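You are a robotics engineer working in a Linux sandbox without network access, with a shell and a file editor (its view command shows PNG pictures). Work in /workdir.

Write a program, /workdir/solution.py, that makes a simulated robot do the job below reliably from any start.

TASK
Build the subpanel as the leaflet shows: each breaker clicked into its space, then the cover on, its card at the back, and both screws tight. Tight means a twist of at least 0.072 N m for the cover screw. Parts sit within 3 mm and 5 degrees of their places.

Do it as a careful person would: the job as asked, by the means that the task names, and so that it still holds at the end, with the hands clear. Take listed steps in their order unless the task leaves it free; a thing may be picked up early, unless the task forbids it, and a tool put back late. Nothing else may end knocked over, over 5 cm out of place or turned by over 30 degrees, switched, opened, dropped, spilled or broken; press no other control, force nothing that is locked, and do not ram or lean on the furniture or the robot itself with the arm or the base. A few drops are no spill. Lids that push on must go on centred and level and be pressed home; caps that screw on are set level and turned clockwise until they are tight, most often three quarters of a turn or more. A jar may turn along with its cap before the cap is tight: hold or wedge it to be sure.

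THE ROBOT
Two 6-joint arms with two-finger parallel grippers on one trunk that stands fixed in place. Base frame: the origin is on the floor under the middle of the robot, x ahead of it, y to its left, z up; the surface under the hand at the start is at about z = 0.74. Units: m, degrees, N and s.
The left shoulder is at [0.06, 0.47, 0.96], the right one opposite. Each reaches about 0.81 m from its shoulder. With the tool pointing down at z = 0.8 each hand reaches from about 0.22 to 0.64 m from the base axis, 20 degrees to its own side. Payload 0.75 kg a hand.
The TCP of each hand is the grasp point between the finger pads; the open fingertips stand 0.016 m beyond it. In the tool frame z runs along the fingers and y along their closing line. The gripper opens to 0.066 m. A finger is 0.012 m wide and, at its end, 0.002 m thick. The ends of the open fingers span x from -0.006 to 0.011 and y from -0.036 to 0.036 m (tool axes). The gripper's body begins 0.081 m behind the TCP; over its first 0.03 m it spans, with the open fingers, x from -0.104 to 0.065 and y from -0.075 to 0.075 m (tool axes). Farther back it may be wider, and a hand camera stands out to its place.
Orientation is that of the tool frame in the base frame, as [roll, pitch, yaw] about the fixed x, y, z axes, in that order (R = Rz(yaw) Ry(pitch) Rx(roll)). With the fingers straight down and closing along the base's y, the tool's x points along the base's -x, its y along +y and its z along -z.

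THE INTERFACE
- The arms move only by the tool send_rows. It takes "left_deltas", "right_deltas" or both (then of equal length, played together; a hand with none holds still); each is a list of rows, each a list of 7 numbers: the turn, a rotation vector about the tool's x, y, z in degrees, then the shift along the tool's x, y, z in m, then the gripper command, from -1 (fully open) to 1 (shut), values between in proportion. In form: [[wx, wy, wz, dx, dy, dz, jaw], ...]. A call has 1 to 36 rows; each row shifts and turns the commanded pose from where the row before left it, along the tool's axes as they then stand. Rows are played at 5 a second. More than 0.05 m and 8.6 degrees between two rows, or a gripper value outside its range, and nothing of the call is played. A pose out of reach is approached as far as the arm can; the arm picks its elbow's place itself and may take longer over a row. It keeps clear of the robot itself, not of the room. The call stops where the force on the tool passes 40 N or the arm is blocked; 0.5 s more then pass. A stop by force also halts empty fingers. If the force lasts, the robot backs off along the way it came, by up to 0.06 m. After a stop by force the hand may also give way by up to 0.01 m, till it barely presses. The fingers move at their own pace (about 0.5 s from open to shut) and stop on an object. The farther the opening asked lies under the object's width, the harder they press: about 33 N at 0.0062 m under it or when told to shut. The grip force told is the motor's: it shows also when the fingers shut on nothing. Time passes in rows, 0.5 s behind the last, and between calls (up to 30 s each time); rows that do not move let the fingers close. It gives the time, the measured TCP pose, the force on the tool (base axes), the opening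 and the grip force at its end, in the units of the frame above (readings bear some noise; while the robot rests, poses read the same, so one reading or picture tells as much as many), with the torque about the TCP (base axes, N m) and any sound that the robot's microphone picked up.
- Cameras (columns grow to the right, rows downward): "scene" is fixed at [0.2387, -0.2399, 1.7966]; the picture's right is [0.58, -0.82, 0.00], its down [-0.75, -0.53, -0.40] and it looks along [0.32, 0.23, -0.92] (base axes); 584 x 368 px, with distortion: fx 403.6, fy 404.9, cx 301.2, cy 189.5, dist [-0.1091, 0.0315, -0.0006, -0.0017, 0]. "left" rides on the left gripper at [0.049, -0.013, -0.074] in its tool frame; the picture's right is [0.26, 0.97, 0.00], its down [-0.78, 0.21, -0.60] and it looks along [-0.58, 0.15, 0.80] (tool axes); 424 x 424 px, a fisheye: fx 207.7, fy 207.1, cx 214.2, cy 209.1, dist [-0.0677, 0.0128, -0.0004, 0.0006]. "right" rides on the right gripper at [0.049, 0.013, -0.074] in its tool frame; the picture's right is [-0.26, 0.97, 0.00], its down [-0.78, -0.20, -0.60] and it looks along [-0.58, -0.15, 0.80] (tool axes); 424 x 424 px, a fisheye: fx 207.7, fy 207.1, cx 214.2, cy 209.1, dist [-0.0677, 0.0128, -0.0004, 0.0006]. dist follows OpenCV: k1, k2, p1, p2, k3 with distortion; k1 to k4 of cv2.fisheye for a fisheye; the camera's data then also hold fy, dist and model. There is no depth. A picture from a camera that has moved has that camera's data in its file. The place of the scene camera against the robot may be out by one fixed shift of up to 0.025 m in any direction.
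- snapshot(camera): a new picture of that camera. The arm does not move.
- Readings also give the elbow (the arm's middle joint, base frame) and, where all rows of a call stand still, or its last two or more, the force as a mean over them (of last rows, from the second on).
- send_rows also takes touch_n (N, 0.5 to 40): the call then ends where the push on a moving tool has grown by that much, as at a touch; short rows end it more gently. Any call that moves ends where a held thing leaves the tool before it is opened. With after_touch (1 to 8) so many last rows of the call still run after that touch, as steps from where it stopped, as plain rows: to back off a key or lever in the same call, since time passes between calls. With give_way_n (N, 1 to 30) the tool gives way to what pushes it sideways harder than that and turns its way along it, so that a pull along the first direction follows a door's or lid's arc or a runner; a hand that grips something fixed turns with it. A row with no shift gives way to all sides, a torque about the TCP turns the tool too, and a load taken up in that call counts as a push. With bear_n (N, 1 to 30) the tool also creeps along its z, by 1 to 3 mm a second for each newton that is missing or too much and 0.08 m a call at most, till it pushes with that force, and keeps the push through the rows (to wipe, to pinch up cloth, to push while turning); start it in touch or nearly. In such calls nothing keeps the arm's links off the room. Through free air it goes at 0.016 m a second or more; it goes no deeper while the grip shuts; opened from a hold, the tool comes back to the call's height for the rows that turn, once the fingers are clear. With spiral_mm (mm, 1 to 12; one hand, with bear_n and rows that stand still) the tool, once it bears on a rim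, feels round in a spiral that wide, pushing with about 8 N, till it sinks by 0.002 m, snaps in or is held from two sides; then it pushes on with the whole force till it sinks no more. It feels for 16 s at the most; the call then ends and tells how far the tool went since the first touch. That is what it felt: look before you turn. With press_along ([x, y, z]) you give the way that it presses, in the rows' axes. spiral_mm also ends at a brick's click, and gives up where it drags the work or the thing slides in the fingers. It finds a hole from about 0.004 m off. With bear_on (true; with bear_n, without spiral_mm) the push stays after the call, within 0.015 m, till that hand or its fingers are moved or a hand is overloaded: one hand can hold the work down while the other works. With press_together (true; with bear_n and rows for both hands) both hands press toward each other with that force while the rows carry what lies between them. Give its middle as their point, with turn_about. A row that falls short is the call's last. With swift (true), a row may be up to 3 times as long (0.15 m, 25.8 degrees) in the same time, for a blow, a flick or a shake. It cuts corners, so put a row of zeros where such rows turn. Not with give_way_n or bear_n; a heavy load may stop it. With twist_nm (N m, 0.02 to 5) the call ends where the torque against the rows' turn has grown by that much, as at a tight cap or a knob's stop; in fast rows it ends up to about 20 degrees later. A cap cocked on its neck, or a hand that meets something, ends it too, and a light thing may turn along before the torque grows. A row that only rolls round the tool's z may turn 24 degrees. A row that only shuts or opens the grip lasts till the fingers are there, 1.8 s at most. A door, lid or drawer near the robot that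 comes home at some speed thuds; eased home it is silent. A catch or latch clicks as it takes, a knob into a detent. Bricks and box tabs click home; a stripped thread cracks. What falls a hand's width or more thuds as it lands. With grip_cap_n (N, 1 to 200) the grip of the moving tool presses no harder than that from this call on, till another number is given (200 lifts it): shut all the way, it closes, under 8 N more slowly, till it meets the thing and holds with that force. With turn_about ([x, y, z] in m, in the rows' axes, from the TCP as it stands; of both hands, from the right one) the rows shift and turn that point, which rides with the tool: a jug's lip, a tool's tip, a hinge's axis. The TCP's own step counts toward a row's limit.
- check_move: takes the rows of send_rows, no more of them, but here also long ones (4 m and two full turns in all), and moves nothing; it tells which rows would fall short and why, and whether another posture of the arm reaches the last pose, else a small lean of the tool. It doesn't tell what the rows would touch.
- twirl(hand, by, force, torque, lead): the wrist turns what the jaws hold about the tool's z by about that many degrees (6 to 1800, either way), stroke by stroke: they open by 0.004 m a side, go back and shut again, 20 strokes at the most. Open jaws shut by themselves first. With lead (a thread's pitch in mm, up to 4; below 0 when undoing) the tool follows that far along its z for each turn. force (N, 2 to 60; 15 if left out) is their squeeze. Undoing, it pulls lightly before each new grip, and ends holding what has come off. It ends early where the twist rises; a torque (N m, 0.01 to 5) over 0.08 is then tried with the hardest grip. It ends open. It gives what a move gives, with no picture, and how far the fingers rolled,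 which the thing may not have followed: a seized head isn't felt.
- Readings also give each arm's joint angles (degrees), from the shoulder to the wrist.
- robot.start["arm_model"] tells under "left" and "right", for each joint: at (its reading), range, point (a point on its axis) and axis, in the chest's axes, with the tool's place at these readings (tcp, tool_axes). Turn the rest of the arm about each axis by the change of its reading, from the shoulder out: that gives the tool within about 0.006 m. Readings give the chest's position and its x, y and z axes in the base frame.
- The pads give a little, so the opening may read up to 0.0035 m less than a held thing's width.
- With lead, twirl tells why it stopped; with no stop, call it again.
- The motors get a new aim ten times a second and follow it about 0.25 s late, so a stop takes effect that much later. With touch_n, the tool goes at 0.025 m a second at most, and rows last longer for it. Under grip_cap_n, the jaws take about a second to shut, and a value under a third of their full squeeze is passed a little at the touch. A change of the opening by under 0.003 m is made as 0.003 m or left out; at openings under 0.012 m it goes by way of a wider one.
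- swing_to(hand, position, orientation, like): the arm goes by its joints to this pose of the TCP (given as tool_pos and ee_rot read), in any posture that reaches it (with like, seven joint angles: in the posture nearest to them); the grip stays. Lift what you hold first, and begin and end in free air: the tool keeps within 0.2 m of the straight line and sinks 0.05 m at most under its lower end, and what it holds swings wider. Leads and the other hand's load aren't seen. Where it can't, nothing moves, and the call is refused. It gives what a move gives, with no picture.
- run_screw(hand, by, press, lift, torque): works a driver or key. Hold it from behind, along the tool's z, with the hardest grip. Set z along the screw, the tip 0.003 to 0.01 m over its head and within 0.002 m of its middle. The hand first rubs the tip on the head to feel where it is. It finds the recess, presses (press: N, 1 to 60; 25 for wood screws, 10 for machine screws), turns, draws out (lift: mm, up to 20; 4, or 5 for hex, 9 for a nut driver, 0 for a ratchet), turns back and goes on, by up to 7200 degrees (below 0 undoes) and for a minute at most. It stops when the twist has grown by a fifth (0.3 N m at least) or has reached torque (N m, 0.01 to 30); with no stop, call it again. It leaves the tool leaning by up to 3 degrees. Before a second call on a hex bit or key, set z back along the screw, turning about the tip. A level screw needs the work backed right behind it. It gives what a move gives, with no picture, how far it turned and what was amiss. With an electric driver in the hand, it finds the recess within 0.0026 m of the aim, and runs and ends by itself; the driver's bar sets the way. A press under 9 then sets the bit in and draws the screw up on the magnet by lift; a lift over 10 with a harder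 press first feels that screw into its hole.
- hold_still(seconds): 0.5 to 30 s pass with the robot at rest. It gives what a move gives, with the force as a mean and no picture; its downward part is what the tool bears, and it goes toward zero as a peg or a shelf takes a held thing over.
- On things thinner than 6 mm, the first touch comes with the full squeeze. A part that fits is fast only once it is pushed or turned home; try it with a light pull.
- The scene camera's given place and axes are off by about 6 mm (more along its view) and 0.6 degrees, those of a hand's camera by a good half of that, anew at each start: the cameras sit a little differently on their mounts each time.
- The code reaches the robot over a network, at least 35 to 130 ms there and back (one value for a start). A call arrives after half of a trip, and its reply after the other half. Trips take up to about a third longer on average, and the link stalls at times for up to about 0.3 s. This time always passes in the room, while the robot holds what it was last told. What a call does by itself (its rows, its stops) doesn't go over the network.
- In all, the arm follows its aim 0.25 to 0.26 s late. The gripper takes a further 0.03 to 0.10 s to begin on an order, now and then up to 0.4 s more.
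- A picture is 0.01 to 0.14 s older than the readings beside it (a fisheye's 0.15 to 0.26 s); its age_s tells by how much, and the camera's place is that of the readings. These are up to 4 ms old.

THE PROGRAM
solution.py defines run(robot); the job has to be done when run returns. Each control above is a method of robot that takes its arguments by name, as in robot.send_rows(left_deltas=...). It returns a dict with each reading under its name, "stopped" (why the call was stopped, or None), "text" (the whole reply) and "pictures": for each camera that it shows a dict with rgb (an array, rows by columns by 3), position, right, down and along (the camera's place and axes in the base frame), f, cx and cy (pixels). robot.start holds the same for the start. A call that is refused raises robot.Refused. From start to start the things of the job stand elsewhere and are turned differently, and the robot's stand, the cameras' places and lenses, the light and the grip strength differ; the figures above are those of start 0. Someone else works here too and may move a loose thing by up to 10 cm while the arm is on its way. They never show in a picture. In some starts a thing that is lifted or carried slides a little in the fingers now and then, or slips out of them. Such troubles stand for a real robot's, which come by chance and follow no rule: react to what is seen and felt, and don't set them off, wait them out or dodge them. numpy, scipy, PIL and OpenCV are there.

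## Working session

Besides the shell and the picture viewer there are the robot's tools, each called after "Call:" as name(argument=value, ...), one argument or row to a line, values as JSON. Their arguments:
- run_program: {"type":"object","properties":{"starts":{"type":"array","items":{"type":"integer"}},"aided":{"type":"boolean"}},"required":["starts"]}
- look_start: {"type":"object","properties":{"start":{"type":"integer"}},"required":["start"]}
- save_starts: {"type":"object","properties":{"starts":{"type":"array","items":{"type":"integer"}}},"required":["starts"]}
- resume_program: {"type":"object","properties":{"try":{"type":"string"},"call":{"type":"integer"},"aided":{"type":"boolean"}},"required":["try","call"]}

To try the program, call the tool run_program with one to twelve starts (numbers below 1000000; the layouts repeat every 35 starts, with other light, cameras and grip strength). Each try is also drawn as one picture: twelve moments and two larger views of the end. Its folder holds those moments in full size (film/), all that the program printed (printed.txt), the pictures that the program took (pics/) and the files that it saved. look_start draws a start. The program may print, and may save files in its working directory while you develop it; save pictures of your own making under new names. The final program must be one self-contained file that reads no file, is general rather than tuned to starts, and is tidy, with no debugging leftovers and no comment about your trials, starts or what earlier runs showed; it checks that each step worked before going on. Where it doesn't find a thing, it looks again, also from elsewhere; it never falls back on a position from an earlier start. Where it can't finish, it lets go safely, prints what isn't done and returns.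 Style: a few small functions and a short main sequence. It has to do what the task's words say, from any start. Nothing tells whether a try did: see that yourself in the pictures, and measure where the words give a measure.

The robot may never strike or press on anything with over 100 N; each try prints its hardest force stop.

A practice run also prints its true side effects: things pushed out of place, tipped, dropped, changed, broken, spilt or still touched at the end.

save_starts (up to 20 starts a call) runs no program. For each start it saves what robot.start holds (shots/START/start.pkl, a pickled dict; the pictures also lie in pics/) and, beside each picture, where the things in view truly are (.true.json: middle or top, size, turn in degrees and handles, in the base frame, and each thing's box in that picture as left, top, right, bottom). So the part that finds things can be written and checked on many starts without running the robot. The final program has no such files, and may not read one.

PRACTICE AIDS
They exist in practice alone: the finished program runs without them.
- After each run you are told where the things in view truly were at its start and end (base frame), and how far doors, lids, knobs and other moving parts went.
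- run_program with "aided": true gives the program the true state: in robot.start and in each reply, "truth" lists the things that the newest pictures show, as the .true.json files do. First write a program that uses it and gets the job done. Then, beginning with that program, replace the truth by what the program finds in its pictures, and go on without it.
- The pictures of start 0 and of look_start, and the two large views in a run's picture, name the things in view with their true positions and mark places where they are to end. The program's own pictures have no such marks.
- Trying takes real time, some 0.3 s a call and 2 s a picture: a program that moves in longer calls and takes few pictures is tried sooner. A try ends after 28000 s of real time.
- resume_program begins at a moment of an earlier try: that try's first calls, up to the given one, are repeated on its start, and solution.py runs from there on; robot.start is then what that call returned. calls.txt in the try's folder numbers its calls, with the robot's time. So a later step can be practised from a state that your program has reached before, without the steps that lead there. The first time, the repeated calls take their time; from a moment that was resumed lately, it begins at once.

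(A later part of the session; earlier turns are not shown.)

```bash
cd /workdir; cat src/f_find.py src/g_plan.py
```

```text
# ---------------------------------------------------------------- finding things

# For each paint: its usual tone, the spread of that, and how much warmer it looks in the shade.
LOOKS = {"wood": (5.0, 0.98, 0.17, 0.6, 0.17, 0.08, 0.4), "pine": (5.1, 1.24, 0.17, 0.3, 0.07, 0.05, 0.6),
         "dark": (4.1, 0.2, 0.04, 0.5, 0.22, 0.1, 0), "white": (5.45, 0.27, 0.09, 0.35, 0.2, 0.08, 0),
         "steel": (5.0, 0.05, 0.06, 0.55, 0.2, 0.08, 0), "floor": (4.4, 0.25, 0.07, 0.6, 0.22, 0.1, 0),
         "black": (3.6, 0.25, 0.03, 0.45, 0.3, 0.12, 0), "metal": (4.7, 0.5, 0.09, 0.8, 0.25, 0.1, 0.5),
         "copper": (4.2, 1.1, 0.0, 0.6, 0.5, 0.15, 0), "orange": (4.75, 2.2, 0.1, 0.7, 0.5, 0.17, 0),
         "red": (4.5, 1.7, -0.62, 0.9, 0.6, 0.22, 0), "blue": (4.6, -1.2, -0.05, 0.9, 0.5, 0.12, 0),
         "yellow": (4.8, 2.1, 0.68, 0.9, 0.7, 0.22, 0), "green": (4.5, -0.05, 0.88, 0.8, 0.35, 0.33, 0)}
LOOK = np.array([LOOKS[name] for name in PAINTS], np.float32)
UPS = {"driver": [X], **{colour: [Z, -Y, Y, X, -X] for colour in COLOURS}}


def likeness(tones, paint):
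    """How well tones fit a paint, from 0 to 1."""
    miss = tones - LOOK[paint, :3]
    miss[..., 1] += LOOK[paint, 6] * miss[..., 0]
    miss /= LOOK[paint, 3:6]
    return np.minimum(1, np.exp(0.5 - 0.5 * np.einsum("...c,...c", miss, miss)))


def sight(view, points):
    """How well a view shows upward faces at these points."""
    away = view.camera[:3, 3] - points
    square = np.einsum("...c,...c", away, away)
    return sample(view.clear, view.pixels(points)) * np.maximum(away[..., 2], 0) ** 4 / square ** 3


def resting(thing, spot, yaw, up=None):
    """The thing on the bench at a spot, turned by `yaw`; `up` is the direction in its own frame that points up."""
    R = thing.pose[:3, :3] if up is None else Rotation.align_vectors([Z], [up])[0].as_matrix()
    placed = thing.at(frame(rot(Z, yaw) @ R))
    return placed.at(shift(*(spot - placed.middle)[:2], BENCH - placed.lowest) @ placed.pose)


def probes(thing, cell):
    """For each paint that shows from above, points that have it; the wood right around the thing counts too."""
    reach = thing.solid.radius + 5 * cell
    points = grid(-reach, reach, -reach, reach, cell / 2, 1.2)
    depth, paint = thing.solid.cast(apply(inv(thing.pose), points.reshape(-1, 3)), -thing.pose[2:3, :3])
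    height, paint = (1.2 - depth).reshape(points.shape[:2]), paint.reshape(points.shape[:2])
    low = abs(height - BENCH) < 0.09
    away = cv2.distanceTransform(np.uint8(~low), cv2.DIST_L2, 3)
    paint = np.where(low, paint, np.where((away > 3) & (away < 8) & np.isinf(height), PAINT["wood"], HIDDEN))
    points[..., 2] = np.where(low, height, BENCH)
    groups = {}
    for number in np.unique(paint[paint < HIDDEN]):
        inner = cv2.erode(np.uint8(paint == number), np.ones((3, 3)))
        if inner.sum() >= 4:
            groups[number] = np.random.default_rng(0).permutation(points[inner > 0])[:36 if inner.sum() > 99 else 8]
    return groups


class Scan:
    """Maps of the paints that several views show at each height over a part of the bench."""

    def __init__(self, views, area, cell):
        self.views, self.cell, self.points = views, cell, grid(*area, cell).astype(np.float32)
        self.level = functools.lru_cache(None)(self.level)

    def level(self, number):
        points = self.points + np.float32(1.5 * self.cell * number * Z)
        maps, total = np.zeros((HIDDEN,) + points.shape[:2], np.float32), np.full(points.shape[:2], 0.1)
        for view in self.views:
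            weight = sight(view, points)
            seen = weight > 0.3
            if seen.any():
                tones = sample(view.tones, view.pixels(points))[seen]
                maps[:, seen] += likeness(tones, np.arange(HIDDEN)[:, None]) * weight[seen]
                total[seen] += weight[seen]
        return np.float32(maps / total)

    def candidates(self, sought):
        """The likely poses of a thing, best first."""
        found, (rows, columns, _) = [], self.points.shape
        for up in UPS.get(sought.name, [Z]):
            thing = resting(sought, np.zeros(3), 0, up)
            groups, pad = probes(thing, self.cell), int(thing.solid.radius / self.cell) + 8
            padded = functools.lru_cache(None)(lambda level, paint: np.pad(self.level(level)[paint], pad))
            best, angle = np.zeros((2, rows, columns), np.float32)
            limit = 45 if thing.name in ("box", "leaflet") else 180
            for yaw in np.arange(-limit, limit, min(15, 130 * self.cell / thing.solid.radius)):
                score = np.ones_like(best)
                for paint, points in groups.items():
                    cells = np.round((points @ rot(Z, yaw).T - BENCH * Z) / self.cell / [1, 1, 1.5]).astype(int)
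                    score *= 0.05 + sum(padded(k, paint)[pad + i:pad + i + rows, pad + j:pad + j + columns]
                                        for i, j, k in cells) / len(cells)
                angle[score > best], best = yaw, np.maximum(best, score)
            for i, j in np.argwhere((best == cv2.dilate(best, np.ones((9, 9)))) & (best > 0.15 ** len(groups))):
                found.append((best[i, j] ** (1 / len(groups)), self.points[i, j], angle[i, j], thing))
        return (resting(thing, spot, yaw) for _, spot, yaw, thing in sorted(found, key=lambda hit: -hit[0]))


def agreement(thing, views, others):
    """How well the views show each of the thing's paints where it should be, from 0 to 1."""
    points, total, weight = apply(thing.pose, thing.solid.inner), np.zeros(HIDDEN + 1), np.zeros(HIDDEN + 1)
    for view in views:
        away = points - view.camera[:3, 3]
        _, paint, owner = trace(view, unit(away), [thing] + [other for other in others if other is not thing])
        own = (owner == 0) & (paint < HIDDEN)
        if own.any():
            near = 1 / norm(away[own], axis=1) ** 3
            np.add.at(total, paint[own], near * likeness(sample(view.tones, view.pixels(points[own])), paint[own]))
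            np.add.at(weight, paint[own], near)
    shown = weight > 0.01 * weight.sum()
    return np.average(total[shown] / weight[shown], weights=weight[shown] ** 0.25) if shown.any() else 0.0


def best_views(thing, views, count=6):
    points = apply(thing.pose, thing.solid.inner)
    return sorted(views, key=lambda view: -sight(view, points).mean())[:count]


def from_above(views, points, measure, sharpness=1):
    """A map of some measure of the tones that the views show at these points."""
    points, total, weight = np.float32(points), 0, 0.1 ** sharpness
    for view in views:
        seen = sight(view, points)[..., None] ** sharpness
        total, weight = total + seen * measure(sample(view.tones, view.pixels(points))), weight + seen
    return np.float32(total / weight)


def fit(thing, views, others, **options):
    """Refines a thing's pose and tells how well it then matches the views, from 0 to 1."""
    return refine(thing, views, others, **options) * agreement(thing, views, others)


def covered(point, things, margin=0.008):
    return any((abs(apply(inv(thing.pose), point) - thing.solid.middle) < thing.solid.half + margin).all()
               for thing in things)


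def find_things(views, sought):
    """As many as it can of the sought things, where these views show them."""
    scan, found = Scan(views, AREA, 0.004), []
    for group in (["box"], ["cover"], ["leaflet"], COLOURS, ["driver"]):
        missing, options = [thing.name for thing in sought if thing.name in group], []
        for name, thing in {thing.name: thing for thing in sought if thing.name in group}.items():
            if name == "leaflet":
                options += itertools.islice((option for option in scan.candidates(thing) if option.room(found) > 0), 10)
            else:
                options += itertools.islice(scan.candidates(thing), 3 * missing.count(name) + 2)
        options = [option for option in options if not covered(option.middle, found)]
        reach = (24, 12, 4) if "leaflet" in group else (10, 4)
        scores = [fit(option, best_views(option, views), found, reach=reach) for option in options]
        for k in np.argsort(scores)[::-1]:
            if scores[k] > 0.2 and options[k].name in missing and not covered(options[k].middle, found):
                found.append(options[k])
                missing.remove(options[k].name)
    for thing in found:
        refine(thing, best_views(thing, views), found, reach=(4, 3))
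    return found


def find_holder(views, things, area, cell=0.0015):
    """The screws' wooden holder: a dark hole with the four edges of a block around it."""
    points = grid(*area, cell, BENCH + 0.019)
    tones = from_above(views, points, lambda tones: tones, 2)
    ring = cv2.circle(np.zeros((9, 9), np.uint8), (4, 4), 4, 1)
    dots = (cv2.erode(tones[..., 0], ring) - tones[..., 0]) * (cv2.blur(tones[..., 1], (9, 9)) > 0.6)
    run = np.linspace(-0.8, 0.8, 15)[:, None]
    sides = np.array([[(HOLDER.half + out) * (a * X + b * Y + run * (b * X + a * Y)) for out in (-0.002, 0.002)]
                      for a, b in ((1, 0), (-1, 0), (0, 1), (0, -1))])
    best = (0.1, [])
    for i, j in np.argwhere((dots == cv2.dilate(dots, np.ones((9, 9)))) & (dots > 0.3)):
        for yaw in range(0, 360, 3) if not covered(points[i, j], things) else ():
            pose = frame(rot(Z, yaw), points[i, j]) @ shift(0, 0.02, -0.019)
            seen = sample(tones, (apply(pose, sides) - points[0, 0])[..., 1::-1] / cell)
            edges = np.prod(norm(np.median(seen[:, 0] - seen[:, 1], axis=1), axis=1) + 0.02) ** 0.25
            best = max(best, (edges * dots[i, j], [Thing("holder", HOLDER, pose)]), key=lambda hit: hit[0])
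    return best[1]


def find_screws(views, things, area, cell=0.00125):
    """Whatever may be a screw, the likeliest first: grey bars on the bench and grey heads over the holder's holes."""
    def greyness(tones):
        return np.clip(3.65 - 0.3 * tones[..., :1] - 2 * tones[..., 1:2], 0, 1)
    points, offsets = grid(*area, cell, BENCH + 0.003), grid(*[-18 * cell, 18.5 * cell] * 2, cell)
    level = from_above(views, points, greyness)[..., 0]
    best, angle = np.zeros((2,) + level.shape, np.float32)
    for yaw in range(0, 180, 10):
        local, score = (offsets @ rot(Z, yaw))[..., :2], 1
        beyond = abs(local) - [0.01, 0.0025]
        for axis, sign in itertools.product((0, 1), (1, -1)):
            band = (sign * local[..., axis] >= 0) & (beyond[..., 1 - axis] < 0)
            inner, outer = (band & (abs(beyond[..., axis] - at) < 0.004) for at in (-0.004, 0.006))
            score = np.minimum(score, cv2.filter2D(level, -1, np.float32(inner / inner.sum() - outer / outer.sum())))
        angle[score > best], best = yaw, np.maximum(best, score)
    found = [(best[i, j], resting(Thing("screw", SCREW, frame(rot(Y, 82))), points[i, j], angle[i, j]))
             for i, j in np.argwhere((best == cv2.dilate(best, np.ones((15, 15)))) & (best > 0.22))
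             if not covered(points[i, j], things, 0.005)]
    for holder, side in itertools.product([thing for thing in things if thing.name == "holder"], (1, -1)):
        screw = Thing("screw", SCREW, holder.pose @ shift(0, 0.02 * side, 0.009))
        found.append((from_above(views, apply(screw.pose, SCREW.inner[40:]), greyness).mean() - 0.3, screw))
    return [screw for _, screw in sorted(found, key=lambda hit: -hit[0])]


def upright(thing):
    return thing.pose[2, 2] > 0.9


def in_metal(view):
    """A view that shows nothing but how metallic each pixel looks."""
    plain = copy.copy(view)
    plain.tones = TONES[PAINT["wood"]] + view.metal[..., None] * (TONES[PAINT["metal"]] - TONES[PAINT["wood"]])
    return plain


def fit_screw(screw, views, others, turns):
    """Moves a screw, turned by one of these angles, onto the metal in the views; tells how well it then matches."""
    def cover(pose, own, moves):
        return np.mean([sample(view.metal, view.pixels(apply(pose, own) + moves)).mean(1) for view in views], axis=0)
    ends = [] if upright(screw) else [np.array([0.003 * Y, -0.003 * Y, 0 * Y]) + z * Z for z in (-0.006, 0.029)]
    for span, yaws in ((0.003 if upright(screw) else 0.008, turns), (0.0012, range(-8, 9, 2))):
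        moves, best = grid(*[-span, 1.01 * span] * 2, span / 6, 0).reshape(-1, 1, 3), (-1, None)
        for yaw in yaws:
            pose = shift(*screw.middle) @ frame(rot(Z, yaw)) @ shift(*-screw.middle) @ screw.pose
            share = cover(pose, SCREW_FILL, moves) - 0.5 * sum(cover(pose, end, moves) for end in ends)
            best = max(best, (share.max(), shift(*moves[share.argmax(), 0]) @ pose), key=lambda hit: hit[0])
        screw.pose = best[1]
    refine(screw, [in_metal(view) for view in views], others, LYING, reach=(3, 2))
    return best[0]


# ---------------------------------------------------------------- grips, places and ways

LIMITS = np.array([[-120, -80, 12, -135, 14, -168], [120, 67, 160, 135, 122, 168]])
REACH = 0.596
CLEAR_HEIGHT = BENCH + 0.12
TIP = shift(0.003, 0, 0.0165)
TAB = np.array([-49.6, 0, 14.5])
SPOTS = grid(0.26, 0.62, -0.58, 0.49, 0.02).reshape(-1, 3)

Grip = collections.namedtuple("Grip", "frame width opening")


def pinches(tip, toward, closing, width, spare):
    """The two grips, in a thing's frame (mm), whose fingers point one way and close along another."""
    R = np.array([np.cross(closing, toward), closing, toward]).T
    return [Grip(frame(R @ rot(Z, flip), np.divide(tip, 1000)) @ inv(TIP), width / 1000, min(OPEN, (width + spare) / 1000))
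            for flip in (0, 180)]


def leaning(tip, closing, tilts, width, spare, onward=0.0):
    """Grips from above that lean about their closing line; the fingers' lowest corner is level with `tip`."""
    grips = []
    for tilt in [s * tilt for tilt in tilts for s in ((1, -1) if tilt else (1,))]:
        toward = rot(closing, tilt) @ -Z
        grips += pinches(tip + onward * toward * [1, 1, 0] + 6 * norm(toward[:2]) * Z, toward, closing, width, spare)
    return grips


def nose_grips(breaker, tilts):
    """Grips on the ends of a breaker's nose that keep the fingers off its shoulders."""
    half = 1000 * breaker.solid.half[1]
    depth = min(20, half + 5)
    return [grip for tilt in tilts for grip in leaning(
        (60.3 + depth * max(0, np.tan(np.radians(tilt - 70)))) * Z, X, [tilt], 43, 15, depth - half)]


def end_grips(breaker):
    """Grips across a lying breaker's foot and shoulder."""
    side, half = np.sign(breaker.pose[2, 1]), 1000 * breaker.solid.half[1]
    return [grip for tilt in (30, 20, 45, 55) for end in (1, -1) for grip in pinches(
        (end * (24.5 + 6 * np.cos(np.radians(tilt))), side * (half - 17), 29.3),
        rot(Z, -end * side * tilt) @ (-side * Y), Z, 58.5, 8)]


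def grips_for(thing):
    """The ways to hold a thing, the best first."""
    if thing.name == "driver":
        return [grip for roll in (0, 20, -20) for tilt in (0, 20, -20, 40, -40) for toward in [rot(Z, roll) @ rot(Y, tilt) @ -X]
                for grip in pinches(48 * Z + (6 - abs(roll) / 10) * toward, toward, rot(Z, roll) @ Y, 31, 13)]
    if thing.name == "cover":
        return (leaning(TAB, X, (25, 10, 40, 55), 10.6, 20) + leaning(TAB, Y, (25, 10, 40, 55), 42, 18))
    if thing.name == "screw" and upright(thing):
        return [grip for yaw in range(0, 360, 20) for grip in screw_grips(43, yaw)]
    if thing.name == "screw":
        return [grip for tilt in (43, 65, 90, 115, 135) for grip in screw_grips(tilt)]
    if abs(thing.pose[2, 1]) > 0.9:
        return nose_grips(thing, (55, 65, 75, 90)) + end_grips(thing)
    sides = [grip for tilt in range(-135, 136, 15) for toward in [rot(Y, tilt) @ -Z] if toward @ thing.pose[2, :3] < -0.45
             for grip in pinches(38 * Z + 5 * toward, toward, Y, 2000 * thing.solid.half[1], 16)]
    return nose_grips(thing, (0, 20, 35, 50)) * int(thing.pose[2, 2] > 0.9) + sides


def screw_grips(tilt, yaw=0):
    """Grips on a screw's head with the fingers' corners; at tilt 0 they would point along the screw."""
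    toward, closing = rot(Z, yaw) @ rot(Y, -tilt) @ -Z, rot(Z, yaw) @ Y
    return pinches(20.2 * Z + 3.2 * toward + 3.2 * np.sign(90 - tilt) * np.cross(closing, toward), toward, closing, 7.9, 14)


def reaches(arm, M, spare=0):
    """Whether the arm reaches a tool frame with so many mm and degrees to spare."""
    if not 0.25 < stretch(arm.hand, M) < REACH - spare / 1000 or M[0, 3] - WRIST * M[0, 2] < 0.14:
        return False
    q = arm.joints_for(M)
    return (q > LIMITS[0] + spare).all() and (q < LIMITS[1] - spare).all()


def backed(M, distance):
    return M @ shift(0, 0, -distance)


def raised(hand, M, height):
    """A tool frame lifted, and drawn toward the shoulder if the arm is too short for that."""
    wrist = M[:3, 3] - WRIST * M[:3, 2] + height * Z - SHOULDER[hand]
    pull = min(0, np.sqrt(REACH ** 2 - wrist[2] ** 2) / norm(wrist[:2]) - 1)
    return shift(*(pull * wrist[:2]), height) @ M


def can_grip(arm, thing, grip, others, margin=0.003):
    """Whether the open hand reaches this grip and has room on its way to it."""
    M = thing.pose @ grip.frame
    if not (reaches(arm, M) and reaches(arm, backed(M, 0.035))) or hand_at(M, grip.opening).lowest < BENCH - 0.001:
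        return False
    if any(norm(gap(M, F) * POSE_WEIGHT) < 10 for F in arm.blocked):
        return False
    ways = [M, backed(M, 0.035), raised(arm.hand, M, 0.04), raised(arm.hand, backed(M, 0.035), 0.04)]
    return all(hand_at(F, grip.opening).room(others, margin) >= margin for F in ways)


def overhead(arm, M, load, things):
    """A tool frame moved up, and back from the leaflet, till the hand and its load clear everything."""
    for _ in range(20):
        parts = [hand_at(M, OPEN)] + [thing.at(M @ inv(grip.frame)) for thing, grip in load]
        short = CLEAR_HEIGHT - min(part.lowest for part in parts)
        near = [thing.name for thing in things if short < 0.001 and thing.room(parts, 0.02) < 0.02]
        if short < 0.001 and not near:
            break
        inward = 0.015 * unit((SHOULDER[arm.hand] - M[:3, 3]) * [1, 1, 0])
        M = shift(*inward) @ M if "leaflet" in near else raised(arm.hand, M, max(short, 0.01 * bool(near)))
    return M


def route(arm, M, load, things):
    """Joint angles from where the arm is, up, across and down to a tool frame."""
    def joints(F):
        return np.clip(arm.joints_for(F), LIMITS[0] - 3, LIMITS[1] + 3)
    A, B = overhead(arm, arm.tool, load, things), overhead(arm, M, load, things)
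    count = int(abs((joints(B) - joints(A)) / [5, 5, 5, 7, 7, 8]).max()) + 2
    across = [overhead(arm, forward(arm.hand, q + arm.error[:6]), load, things)
              for q in np.linspace(joints(A), joints(B), count)[1:]]
    return [joints(F) for F in between(arm.tool, A, 0.02) + across + between(B, M, 0.015)]


def vantages(arm, point, distance, things):
    """Tool frames clear of everything from which the hand's camera sees a point well, the best first."""
    for farther, lean, slant, roll in itertools.product((0, 0.03, 0.06, 0.1), (5, 20, 35, 50), (0, -20, 20), (0, -70, 70, -140, 140)):
        M = pointing(arm.hand, point, lean, slant, roll)
        camera = M @ arm.mount
        sight_line = unit(camera[:3, 2] - 0.5 * camera[:3, 1])
        M[:3, 3] += point - (distance + farther) * sight_line - camera[:3, 3]
        hand = hand_at(M, OPEN)
        if reaches(arm, M, 3) and hand.lowest > BENCH + 0.02 and hand.room(things) > 0.015:
            yield M


def free_spots(others, home):
    """Spots on the bench, the roomy ones near `home` first."""
    room = np.min([other.solid.distance(apply(inv(other.pose), SPOTS + 0.005 * Z)) for other in others], axis=0)
    order = np.argsort(0.2 * norm(SPOTS[:, :2] - home, axis=1) - np.minimum(room, 0.08))
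    return SPOTS[order][room[order] > 0.03]


def strain(arm, M):
    """How far the arm is from an easy posture, and its camera from looking down."""
    return abs(arm.joints_for(M)[3:] - [0, 65, 0]) @ [1, 0.7, 0.15] + 40 * (M @ arm.mount)[2, 2]


def find_place(arm, thing, grip, up, others, spots, good, keep_out):
    """A place on the bench where this arm can set the thing down, and that `good` accepts."""
    turned = [resting(thing, np.zeros(3), yaw, up) for yaw in range(0, 360, 15)]
    tools = np.array([option.pose @ grip.frame for option in turned])
    if hand_at(tools[0], grip.opening).lowest < BENCH - 0.001:
        return None
    wrists = tools[:, :3, 3] - WRIST * tools[:, :3, 2] - SHOULDER[arm.hand]
    for spot in spots * [1, 1, 0]:
        places = [turned[k].at(shift(*spot) @ turned[k].pose)
                  for k in np.flatnonzero(norm(wrists + spot, axis=1) < REACH - 0.015)]
        places = [place for place in places if reaches(arm, place.pose @ grip.frame, 12)]
        for place in sorted(places, key=lambda option: strain(arm, option.pose @ grip.frame)):
            if place.room(others + keep_out, 0.02) >= 0.02 and can_grip(arm, place, grip, others, 0.01) and good(place):
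                return place
    return None


def in_the_way(things, thing, goal, margin):
    """Those things that the thing would come too close to as it slides to a goal."""
    steps = [thing.at(pose) for pose in between(thing.pose, goal, 0.02, 5)]
    return [other for other in things if other.room(steps) < min(margin, other.room([thing]) - 0.002)]


def zone(things):
    """The convex space that these things take up."""
    corners = np.vstack([apply(thing.pose, thing.solid.corners) for thing in things])
    return Thing("zone", Solid([("zone", 1000 * corners[ConvexHull(corners).vertices])], 12), np.eye(4))
```

```bash
cd /workdir; cat src/h_act.py src/i_arrange.py
```

```text
# ---------------------------------------------------------------- looking, taking and putting

# Hand poses about the shoulder: azimuth toward the middle, radius, height, lean, slant and roll.
SURVEY = ((-8, 0.36, 0.96, -10, 15, 0), (15, 0.32, 0.98, -15, -20, 45), (52, 0.42, 0.97, -10, 0, 85),
          (55, 0.55, 0.93, 15, 20, 115), (36, 0.65, 0.92, 35, 0, 160), (5, 0.65, 0.92, 35, 0, 160),
          (12, 0.50, 0.94, 5, -25, 70), (25, 0.52, 0.92, -5, 0, 0), (52, 0.52, 0.96, -5, -10, -20),
          (35, 0.40, 0.95, 10, 25, -70), (0, 0.50, 0.94, 15, -20, -105), (18, 0.65, 0.92, 35, 0, -160))
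TRIES = 3
WEIGHTS = {"cover": 4.8, "green": 2.0, "screw": 0.0}
SEEN_BEFORE = np.array([0.005, 0.005, 0.0005, 0.2, 0.2, 4])
HEAD = 0.0202 * Z
AROUND = ((15, 0), (-15, 0), (0, 15), (0, -15))
ONE_SPACE_OFF = [(0, 25.4 * spaces) for spaces in (-3, -2, -1, 1, 2, 3)]


class Setback(Exception):
    """A step has gone wrong, and the things have to be found again."""


class Workshop:
    """The arms, the things as they were last seen, and the parts that are not yet built in."""

    def __init__(self, robot, kit):
        self.arms = self.right, self.left = Arm(robot, "right"), Arm(robot, "left")
        self.kit = [Thing(name, SOLIDS[name], np.eye(4)) for name in kit]
        self.things, self.stale, self.calibrated, self.middle = [], True, False, None
        self.swings, self.entered = itertools.cycle((0, -12, 8, -5, 4)), set()

    def named(self, *names):
        return [thing for thing in self.things if thing.name in names]

    def one(self, name):
        if not self.named(name):
            raise Setback(f"the {name} is not in sight")
        return self.named(name)[0]

    def others(self, thing):
        return [other for other in self.things if other is not thing]

    def use_up(self, part):
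        self.things.remove(part)
        self.kit.remove(next(other for other in self.kit if other.name == part.name))


def travel(shop, arm, M, load=()):
    """Takes a hand over everything to a tool frame, with the other arm out of the way."""
    for other in shop.arms:
        if other is not arm and not other.parked:
            park(shop, other)
    things = [thing for thing in shop.things if thing not in [held for held, _ in load]]
    if arm.unsure:
        arm.line(overhead(arm, arm.tool, load, things))
        arm.sync()
    arm.parked = False
    if not arm.follow(route(arm, M, load, things)):
        raise Setback(f"the {arm.hand} arm was stopped on its way")


def park(shop, arm):
    arm.parked = True
    M = pointing(arm.hand, SHOULDER[arm.hand] * [1, 1.1, 0] + [0.26, 0, 1.02])
    if arm.unsure:
        arm.line(overhead(arm, arm.tool, (), shop.things))
        arm.sync()
    arm.follow(route(arm, M, (), shop.things))


def tour(shop, arm, swing):
    """Pictures of this arm's half of the bench, and with each where the camera sits on the hand as read."""
    side, shots = -np.sign(SHOULDER[arm.hand][1]), []
    arm.grip(OPEN)
    for azimuth, radius, height, lean, slant, roll in SURVEY:
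        spot = SHOULDER[arm.hand] * [1, 1, 0] + radius * rot(Z, side * (azimuth + swing))[:, 0] + height * Z
        travel(shop, arm, pointing(arm.hand, spot, lean, side * slant, side * roll))
        arm.rest()
        picture = arm.picture()
        shots.append((picture, inv(read_pose(arm.reply, arm.hand)) @ camera_frame(picture)))
    if not shop.calibrated:
        arm.mount = nudged(arm.mount, np.mean([gap(arm.mount, mount) for _, mount in shots], axis=0))
    return [arm.view(picture) for picture, _ in shots]


def look_round(shop, point, distance, count):
    """Close views of a point from several sides."""
    views = []
    for arm in sorted(shop.arms, key=lambda arm: norm(point - SHOULDER[arm.hand])):
        for M in itertools.islice(vantages(arm, point, distance, shop.things), 40):
            toward = unit(point - (M @ arm.mount)[:3, 3])
            if len(views) < count and all(toward @ unit(point - view.camera[:3, 3]) < 0.95 for view in views):
                arm.grip(OPEN)
                travel(shop, arm, M)
                views.append(arm.look())
        if views:
            break
    return views


def inspect(shop, screw):
    """Looks closely at what may be a screw; tells whether it is one."""
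    views = look_round(shop, screw.middle, 0.125, 3)
    match = fit_screw(screw, views, shop.things, [0] if upright(screw) else range(0, 360, 10)) if views else 0
    for view in views:
        note(shop, view, screw, "inspect", match)
    return match > 0.35


def survey(shop):
    """Finds everything on the bench, looking again from elsewhere while a part is missing."""
    views, wanted = [], collections.Counter(part.name for part in shop.kit)
    for swing in itertools.islice(shop.swings, 3):
        views += tour(shop, shop.right, swing) + tour(shop, shop.left, swing)
        if not shop.calibrated:
            errors = {arm.hand: arm.error for arm in shop.arms}
            calibrate(views, {arm.hand: arm.mount for arm in shop.arms}, errors)
            shop.right.error, shop.left.error, shop.calibrated = errors["right"], errors["left"], True
        shop.things = find_things(views, shop.kit) + [Thing("stand", STAND, np.eye(4))]
        if all(len(shop.named(name)) == wanted[name] for name in ("box", "cover", *COLOURS)):
            break
    shop.middle = shop.one("box").middle[1] if shop.middle is None else shop.middle
    shop.things += find_holder(views, shop.things, (0.4, 0.8, shop.middle - 0.55, shop.middle + 0.55))
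    for screw in find_screws(views, shop.things, (0.2, 0.82, shop.middle - 0.6, shop.middle + 0.6))[:6]:
        if len(shop.named("screw")) < wanted["screw"] and inspect(shop, screw):
            shop.things.append(screw)
    shop.stale = False
    keep(views, shop)
    log("surveyed", *[(t.name, t.middle.round(3)) for t in shop.things])


def confirm(shop, view, thing, loose=SEEN_BEFORE, guesses=(), about=None):
    """Corrects the pose of a thing that should be in this view; `guesses` are shifts (mm) to try besides."""
    others, best = shop.others(thing), (0.07, None)
    start = levelled(thing.pose, BENCH) if thing.name == "box" else thing.pose
    for number, guess in enumerate([(0, 0), *guesses]):
        option = thing.at(shift(*rot(Z, heading(start[:3, 0])) @ np.r_[guess, 0] / 1000) @ start)
        if thing.name == "screw":
            match = fit_screw(option, [view], others, (-10, 0, 10)) - 0.25
        else:
            edges = refine(option, [view], others, loose, about, (16, 6, 3))
            match = (edges > 0.3) * edges * agreement(option, [view], others) / (1.15 if number else 1)
        best = max(best, (match, option.pose), key=lambda hit: hit[0])
    before, thing.pose = thing.pose, thing.pose if best[1] is None else best[1]
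    note(shop, view, thing, "confirm", best[0], before)
    if best[1] is None:
        raise Setback(f"the {thing.name} is not where it was")


def check_hold(arm, thing, grip):
    if abs(arm.opening - grip.width) > min(0.005, grip.width / 4):
        raise Setback(f"the {thing.name} is not in the fingers")


def held_as(shop, arm, view, thing, grip):
    """The grip as the hand's camera shows it."""
    check_hold(arm, thing, grip)
    thing.pose = before = view.tool @ inv(grip.frame)
    if thing.name == "screw":
        return grip
    options = {reach: thing.at(before) for reach in ((6, 3), (12, 5, 3), (24, 8, 3))}
    match, reach = max((refine(option, [view], shop.others(thing), IN_HAND, view.tool @ TIP, reach) - reach[0] / 500, reach)
                       for reach, option in options.items())
    thing.pose = options[reach].pose if match > 0.3 else before
    note(shop, view, thing, "held", match, before)
    return grip._replace(frame=inv(thing.pose) @ view.tool)


def advance(arm, M, step=0.006):
    """Goes straight to a tool frame; if something is in the way it backs off and keeps clear of that frame from then on."""
    start = arm.tool
    if not arm.line(M, step) or arm.settle(M, 3, 3) > 8:
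        log("blocked", gap(arm.tool, M) * [1000, 1000, 1000, 1, 1, 1], arm.force)
        arm.blocked.append(M)
        arm.line(start, free=False)
        raise Setback(f"something is in the {arm.hand} hand's way")


def approach(shop, arm, thing, grip):
    """Brings the open fingers round a thing."""
    arm.grip(grip.opening)
    travel(shop, arm, backed(thing.pose @ grip.frame, 0.035))
    confirm(shop, arm.look(), thing, guesses={"box": ONE_SPACE_OFF, "screw": ()}.get(thing.name, AROUND))
    M = thing.pose @ grip.frame
    advance(arm, backed(M, 0.025))
    advance(arm, lifted(M, 0.002) if thing.name == "screw" else M)
    arm.settle(lifted(M, 0.002) if thing.name == "screw" else M, 1.2, 3)
    if thing.name == "screw":
        arm.press([M] * 2, -1.5 * Z * (not upright(thing)))


def take(shop, arm, thing, grip):
    """Grips a thing; gives the grip as it came out."""
    approach(shop, arm, thing, grip)
    arm.grip(0)
    arm.load, arm.holding = WEIGHTS.get(thing.name, 1.0), (thing, grip, thing.at(thing.pose))
    note(shop, None, thing, "taken", arm.opening, arm.tool @ inv(grip.frame))
    check_hold(arm, thing, grip)
    if thing.name == "screw":
        view = arm.look()
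        thing.pose = before = shift(*-apply(inv(view.tool) @ thing.pose, HEAD)[1] * view.tool[:3, 1]) @ thing.pose
        match = refine(thing, [in_metal(view)], shop.things, LYING * [0.5, 0.5, 1, 1, 1, 1], shift(*apply(thing.pose, HEAD)), (5, 3, 2))
        note(shop, view, thing, "pinched", match, before)
        grip = grip._replace(frame=inv(thing.pose) @ view.tool)
        arm.line(raised(arm.hand, arm.tool, 0.016), 0.004, free=False)
    return grip


def let_go(arm, grip):
    arm.load, arm.holding = 0.0, None
    arm.grip(grip.opening)
    arm.line(backed(arm.tool, 0.035), 0.006, free=False)


def put(shop, arm, thing, grip, place):
    travel(shop, arm, lifted(place.pose @ grip.frame, 0.025), [(thing, grip)])
    grip = held_as(shop, arm, arm.look(), thing, grip)
    M = place.pose @ grip.frame
    advance(arm, lifted(M, 0.005))
    arm.settle(lifted(M, 0.005), 1.5, 2)
    arm.line(lifted(M, -0.0015), 0.002, free=False)
    let_go(arm, grip)
    thing.pose = place.pose
    if thing.name != "screw":
        confirm(shop, arm.look(), thing)
    elif not inspect(shop, thing):
        raise Setback("the screw has rolled away")


def set_down(shop):
    """Empties both hands: what is still held goes back to where it was taken."""
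    for arm in shop.arms:
        if arm.holding:
            with contextlib.suppress(Setback):
                check_hold(arm, *arm.holding[:2])
                put(shop, arm, *arm.holding)
        if arm.holding:
            let_go(arm, arm.holding[1])


def persist(shop, step, *arguments):
    """Does a step; after a setback it empties the hands, looks round and tries again."""
    for tries_left in range(TRIES, -1, -1):
        try:
            if shop.stale:
                survey(shop)
            return step(shop, *arguments)
        except Setback as setback:
            print(f"setback: {setback}")
            log("SETBACK", setback)
            set_down(shop)
            shop.stale = True
            if not tries_left:
                raise


# ---------------------------------------------------------------- arranging the bench

STATION = shift(0.32, -0.085, BENCH)
LOOSE = COLOURS + ("driver", "screw")
PINCHED = np.array([0.003, 0.003, 0.0005, 0.2, 0.2, 8])
TOP_GRIP = leaning(60.3 * Z, X, [0], 43, 15)[1]


def nearest_first(shop, thing):
    return sorted(shop.arms, key=lambda arm: norm(thing.middle - SHOULDER[arm.hand]))


def move(shop, thing, ups, good, keep_out=(), home=None):
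    """Sets a thing down at a place that `good` accepts, if a hand can; tells whether it did."""
    others, grips = shop.others(thing), grips_for(thing)
    for arm in nearest_first(shop, thing):
        spots = free_spots(others + list(keep_out), thing.middle[:2] if home is None else home[arm.hand])
        spots = spots[abs(spots[:, 1] - shop.middle) < 0.56]
        spots = spots[norm((spots - SHOULDER["right"])[:, :2], axis=1) < {ready: 0.58, passed_over: 0.69}.get(good, 2)]
        for pair in zip(grips[::2], grips[1::2]):
            for grip in sorted(pair, key=lambda grip: strain(arm, thing.pose @ grip.frame)):
                for up in ups if can_grip(arm, thing, grip, others) else ():
                    place = find_place(arm, thing, grip, up, others, spots,
                                       lambda place: good(shop, place, others, 0.01), list(keep_out))
                    if place:
                        put(shop, arm, thing, take(shop, arm, thing, grip), place)
                        return True
    return False


def drag(shop, arm, thing, grip, goal):
    """Slides a thing over the bench by a grip, in short stretches with a look after each."""
    approach(shop, arm, thing, grip)
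    lead = np.zeros(3)
    for _ in range(8 if abs(arm.grip(0) - grip.width) < min(0.005, 0.7 * grip.width) else 0):
        away = gap(thing.pose, goal) * [1, 1, 0, 0, 0, 1]
        if norm(away[:2]) < 0.01 and abs(away[5]) < 12:
            break
        M = nudged(thing.pose, away / max(1, norm(away[:2]) / 0.09, abs(away[5]) / 30)) @ grip.frame
        held = inv(arm.tool) @ thing.pose
        arm.line(shift(*lead) @ M, 0.012, free=False)
        lead = np.clip((lead + M[:3, 3] - arm.tool[:3, 3]) * [0.7, 0.7, 0], -0.02, 0.02)
        log("drag lead", lead, arm.force)
        thing.pose = levelled(arm.tool @ held, BENCH)
        confirm(shop, arm.look(), thing, PINCHED, about=shift(*arm.tool[:3, 3]))
    arm.press([arm.tool], np.zeros(3))
    let_go(arm, grip)
    confirm(shop, arm.look(), thing)


def draw_near(shop, thing):
    """Draws a thing toward a shoulder with the fingertips, on it or behind it; tells whether there was a way."""
    arm, others = nearest_first(shop, thing)[0], shop.others(thing)
    inward, opening = unit((SHOULDER[arm.hand] - thing.middle) * [1, 1, 0]), 0.0
    if thing.name == "cover":
        tip = max(apply(thing.pose, np.array([(x, y, SHEET) for x in (-50, 50) for y in (-75, 75)]) / 1000), key=inward.dot)
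    elif thing.name == "screw":
        tip, opening = apply(thing.pose, 0.0135 * Z) - 0.016 * inward - 0.003 * Z, 0.008
    else:
        tip = apply(thing.pose, 0.036 * Z) + thing.solid.half[1] * Z
    for length, veer, lean in itertools.product((0.09, 0.05), (0, 25, -25, 50, -50, 70, -70), (20, 35, 50, 60)):
        way = shift(*rot(Z, veer) @ inward * length)
        M = pointing(arm.hand, tip, lean) @ inv(TIP)
        M = lifted(M, tip[2] - hand_at(M, opening).lowest)
        if (all(reaches(arm, F, 10) and hand_at(F, opening).room(others) > 0.005 for F in between(M, way @ M, 0.03) + [M])
                and not in_the_way(others, thing, way @ thing.pose, 0.005)):
            arm.grip(opening)
            travel(shop, arm, lifted(M, 0.025))
            advance(arm, lifted(M, 0.01))
            if arm.line(M, 0.004, free=False):
                arm.press([M] * 3 + between(M, way @ M, 0.006), -(3.5 + 1.6 * WEIGHTS.get(thing.name, 1.0)) * Z)
            log("drawn", thing.name, gap(way @ M, arm.tool) * [1000, 1000, 1000, 1, 1, 1], arm.force)
            arm.line(raised(arm.hand, arm.tool, 0.03), free=False)
            survey(shop)
            return True
    return False


def ready(shop, breaker, others, margin=0.003):
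    """Whether a breaker stands where the right hand can take it from above."""
    return (upright(breaker) and reaches(shop.right, breaker.pose @ TOP_GRIP.frame, 1000 * margin)
            and can_grip(shop.right, breaker, TOP_GRIP, others, margin))


def passed_over(shop, breaker, others, margin=0.003):
    """Whether a breaker stands where the right hand can take it by leaning."""
    return upright(breaker) and any(
        reaches(shop.right, breaker.pose @ grip.frame, 1000 * margin) and can_grip(shop.right, breaker, grip, others, margin)
        for grip in nose_grips(breaker, [35]))


def handy(shop, thing, others, margin=0.003):
    """Whether a thing lies so that it is easily taken again."""
    arm = nearest_first(shop, thing)[0]
    grips = nose_grips(thing, [35 if upright(thing) else 55]) if thing.name in COLOURS else grips_for(thing)[:2]
    return any(reaches(arm, thing.pose @ grip.frame, 20) and can_grip(arm, thing, grip, others, margin) for grip in grips)


def put_aside(shop, thing, keep_out):
    if thing.name == "driver":
        return move(shop, thing, [None], lambda *_: True, keep_out, {"left": (0.1, 0.6), "right": (0.1, -0.7)})
    if thing.name == "screw":
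        return move(shop, thing, [None], handy, keep_out, {"left": (0.45, 0), "right": (0.42, -0.5)})
    return move(shop, thing, [Z], ready, keep_out) or move(shop, thing, [Z, None, -Y, Y], handy, keep_out)


def make_room(shop, thing, keep_out=()):
    """Takes the nearest neighbour that can be moved away from a thing."""
    around = zone([thing.at(shift(x, y, 0) @ thing.pose) for x, y in itertools.product((-0.08, 0.08), repeat=2)])
    near = [other for other in shop.named(*LOOSE) if other is not thing and other.room([around]) < 0.01]
    return any(put_aside(shop, other, [around, *keep_out]) for other in sorted(near, key=lambda other: other.room([thing], 0.2)))


def clear_away(shop, keep_out):
    """Moves as many loose things as it can out of some spaces."""
    for _ in range(12):
        blocking = [thing for thing in shop.named(*LOOSE) if thing.room(keep_out) < 0.012]
        if not (any(put_aside(shop, thing, keep_out) for thing in blocking)
                or any(make_room(shop, thing, keep_out) for thing in blocking)):
            return


def stand_ready(shop, colour):
    """A breaker of this colour that stands ready for the right hand."""
    for _ in range(8):
        breakers = sorted(shop.named(colour), key=lambda thing: norm(thing.middle - SHOULDER["right"]))
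        lying = [breaker for breaker in breakers if not upright(breaker)]
        for breaker in breakers:
            if ready(shop, breaker, shop.others(breaker)):
                return breaker
        if not (any(move(shop, breaker, [Z], ready) for breaker in breakers)
                or any(move(shop, breaker, [Z], passed_over) for breaker in breakers
                       if not passed_over(shop, breaker, shop.others(breaker)))
                or any(move(shop, breaker, [Z], handy) for breaker in lying)
                or any(move(shop, breaker, [None, Z, -Y, Y], handy) for breaker in breakers
                       if not handy(shop, breaker, shop.others(breaker)))
                or any(make_room(shop, breaker) for breaker in breakers)
                or any(draw_near(shop, breaker) for breaker in lying)):
            break
    raise Setback(f"no {colour} breaker can be taken")


def station_box(shop):
    """Draws the box by its front wall to where both arms can work on it."""
    for _ in range(4):
        box = shop.one("box")
        away = gap(box.pose, STATION)
        if norm(away[:2]) < 0.015 and abs(away[5]) < 14:
            return
        way = between(box.pose, STATION, 0.012, 1)
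        options = [(arm, grip) for grip in leaning((-78.5, 0, 54), X, (25, 35, 45), 2.5, 22) for arm in shop.arms
                   if all(reaches(arm, F @ grip.frame, 4) for F in [box.pose] + way)
                   and reaches(arm, backed(box.pose @ grip.frame, 0.035))]
        if not options:
            break
        arm, grip = min(options, key=lambda option: sum(strain(option[0], F @ option[1].frame) for F in (box.pose, STATION)))
        hands = [hand_at(backed(F @ grip.frame, back), grip.opening) for F in (box.pose, STATION) for back in (0, 0.035)]
        clear_away(shop, [zone([box] + [box.at(shift(0, y, 0) @ STATION) for y in (-0.03, 0.04)]), zone(hands)])
        if in_the_way(shop.named(*LOOSE), box, STATION, 0):
            break
        drag(shop, arm, box, grip, STATION)
    raise Setback("the box cannot be drawn near")
```

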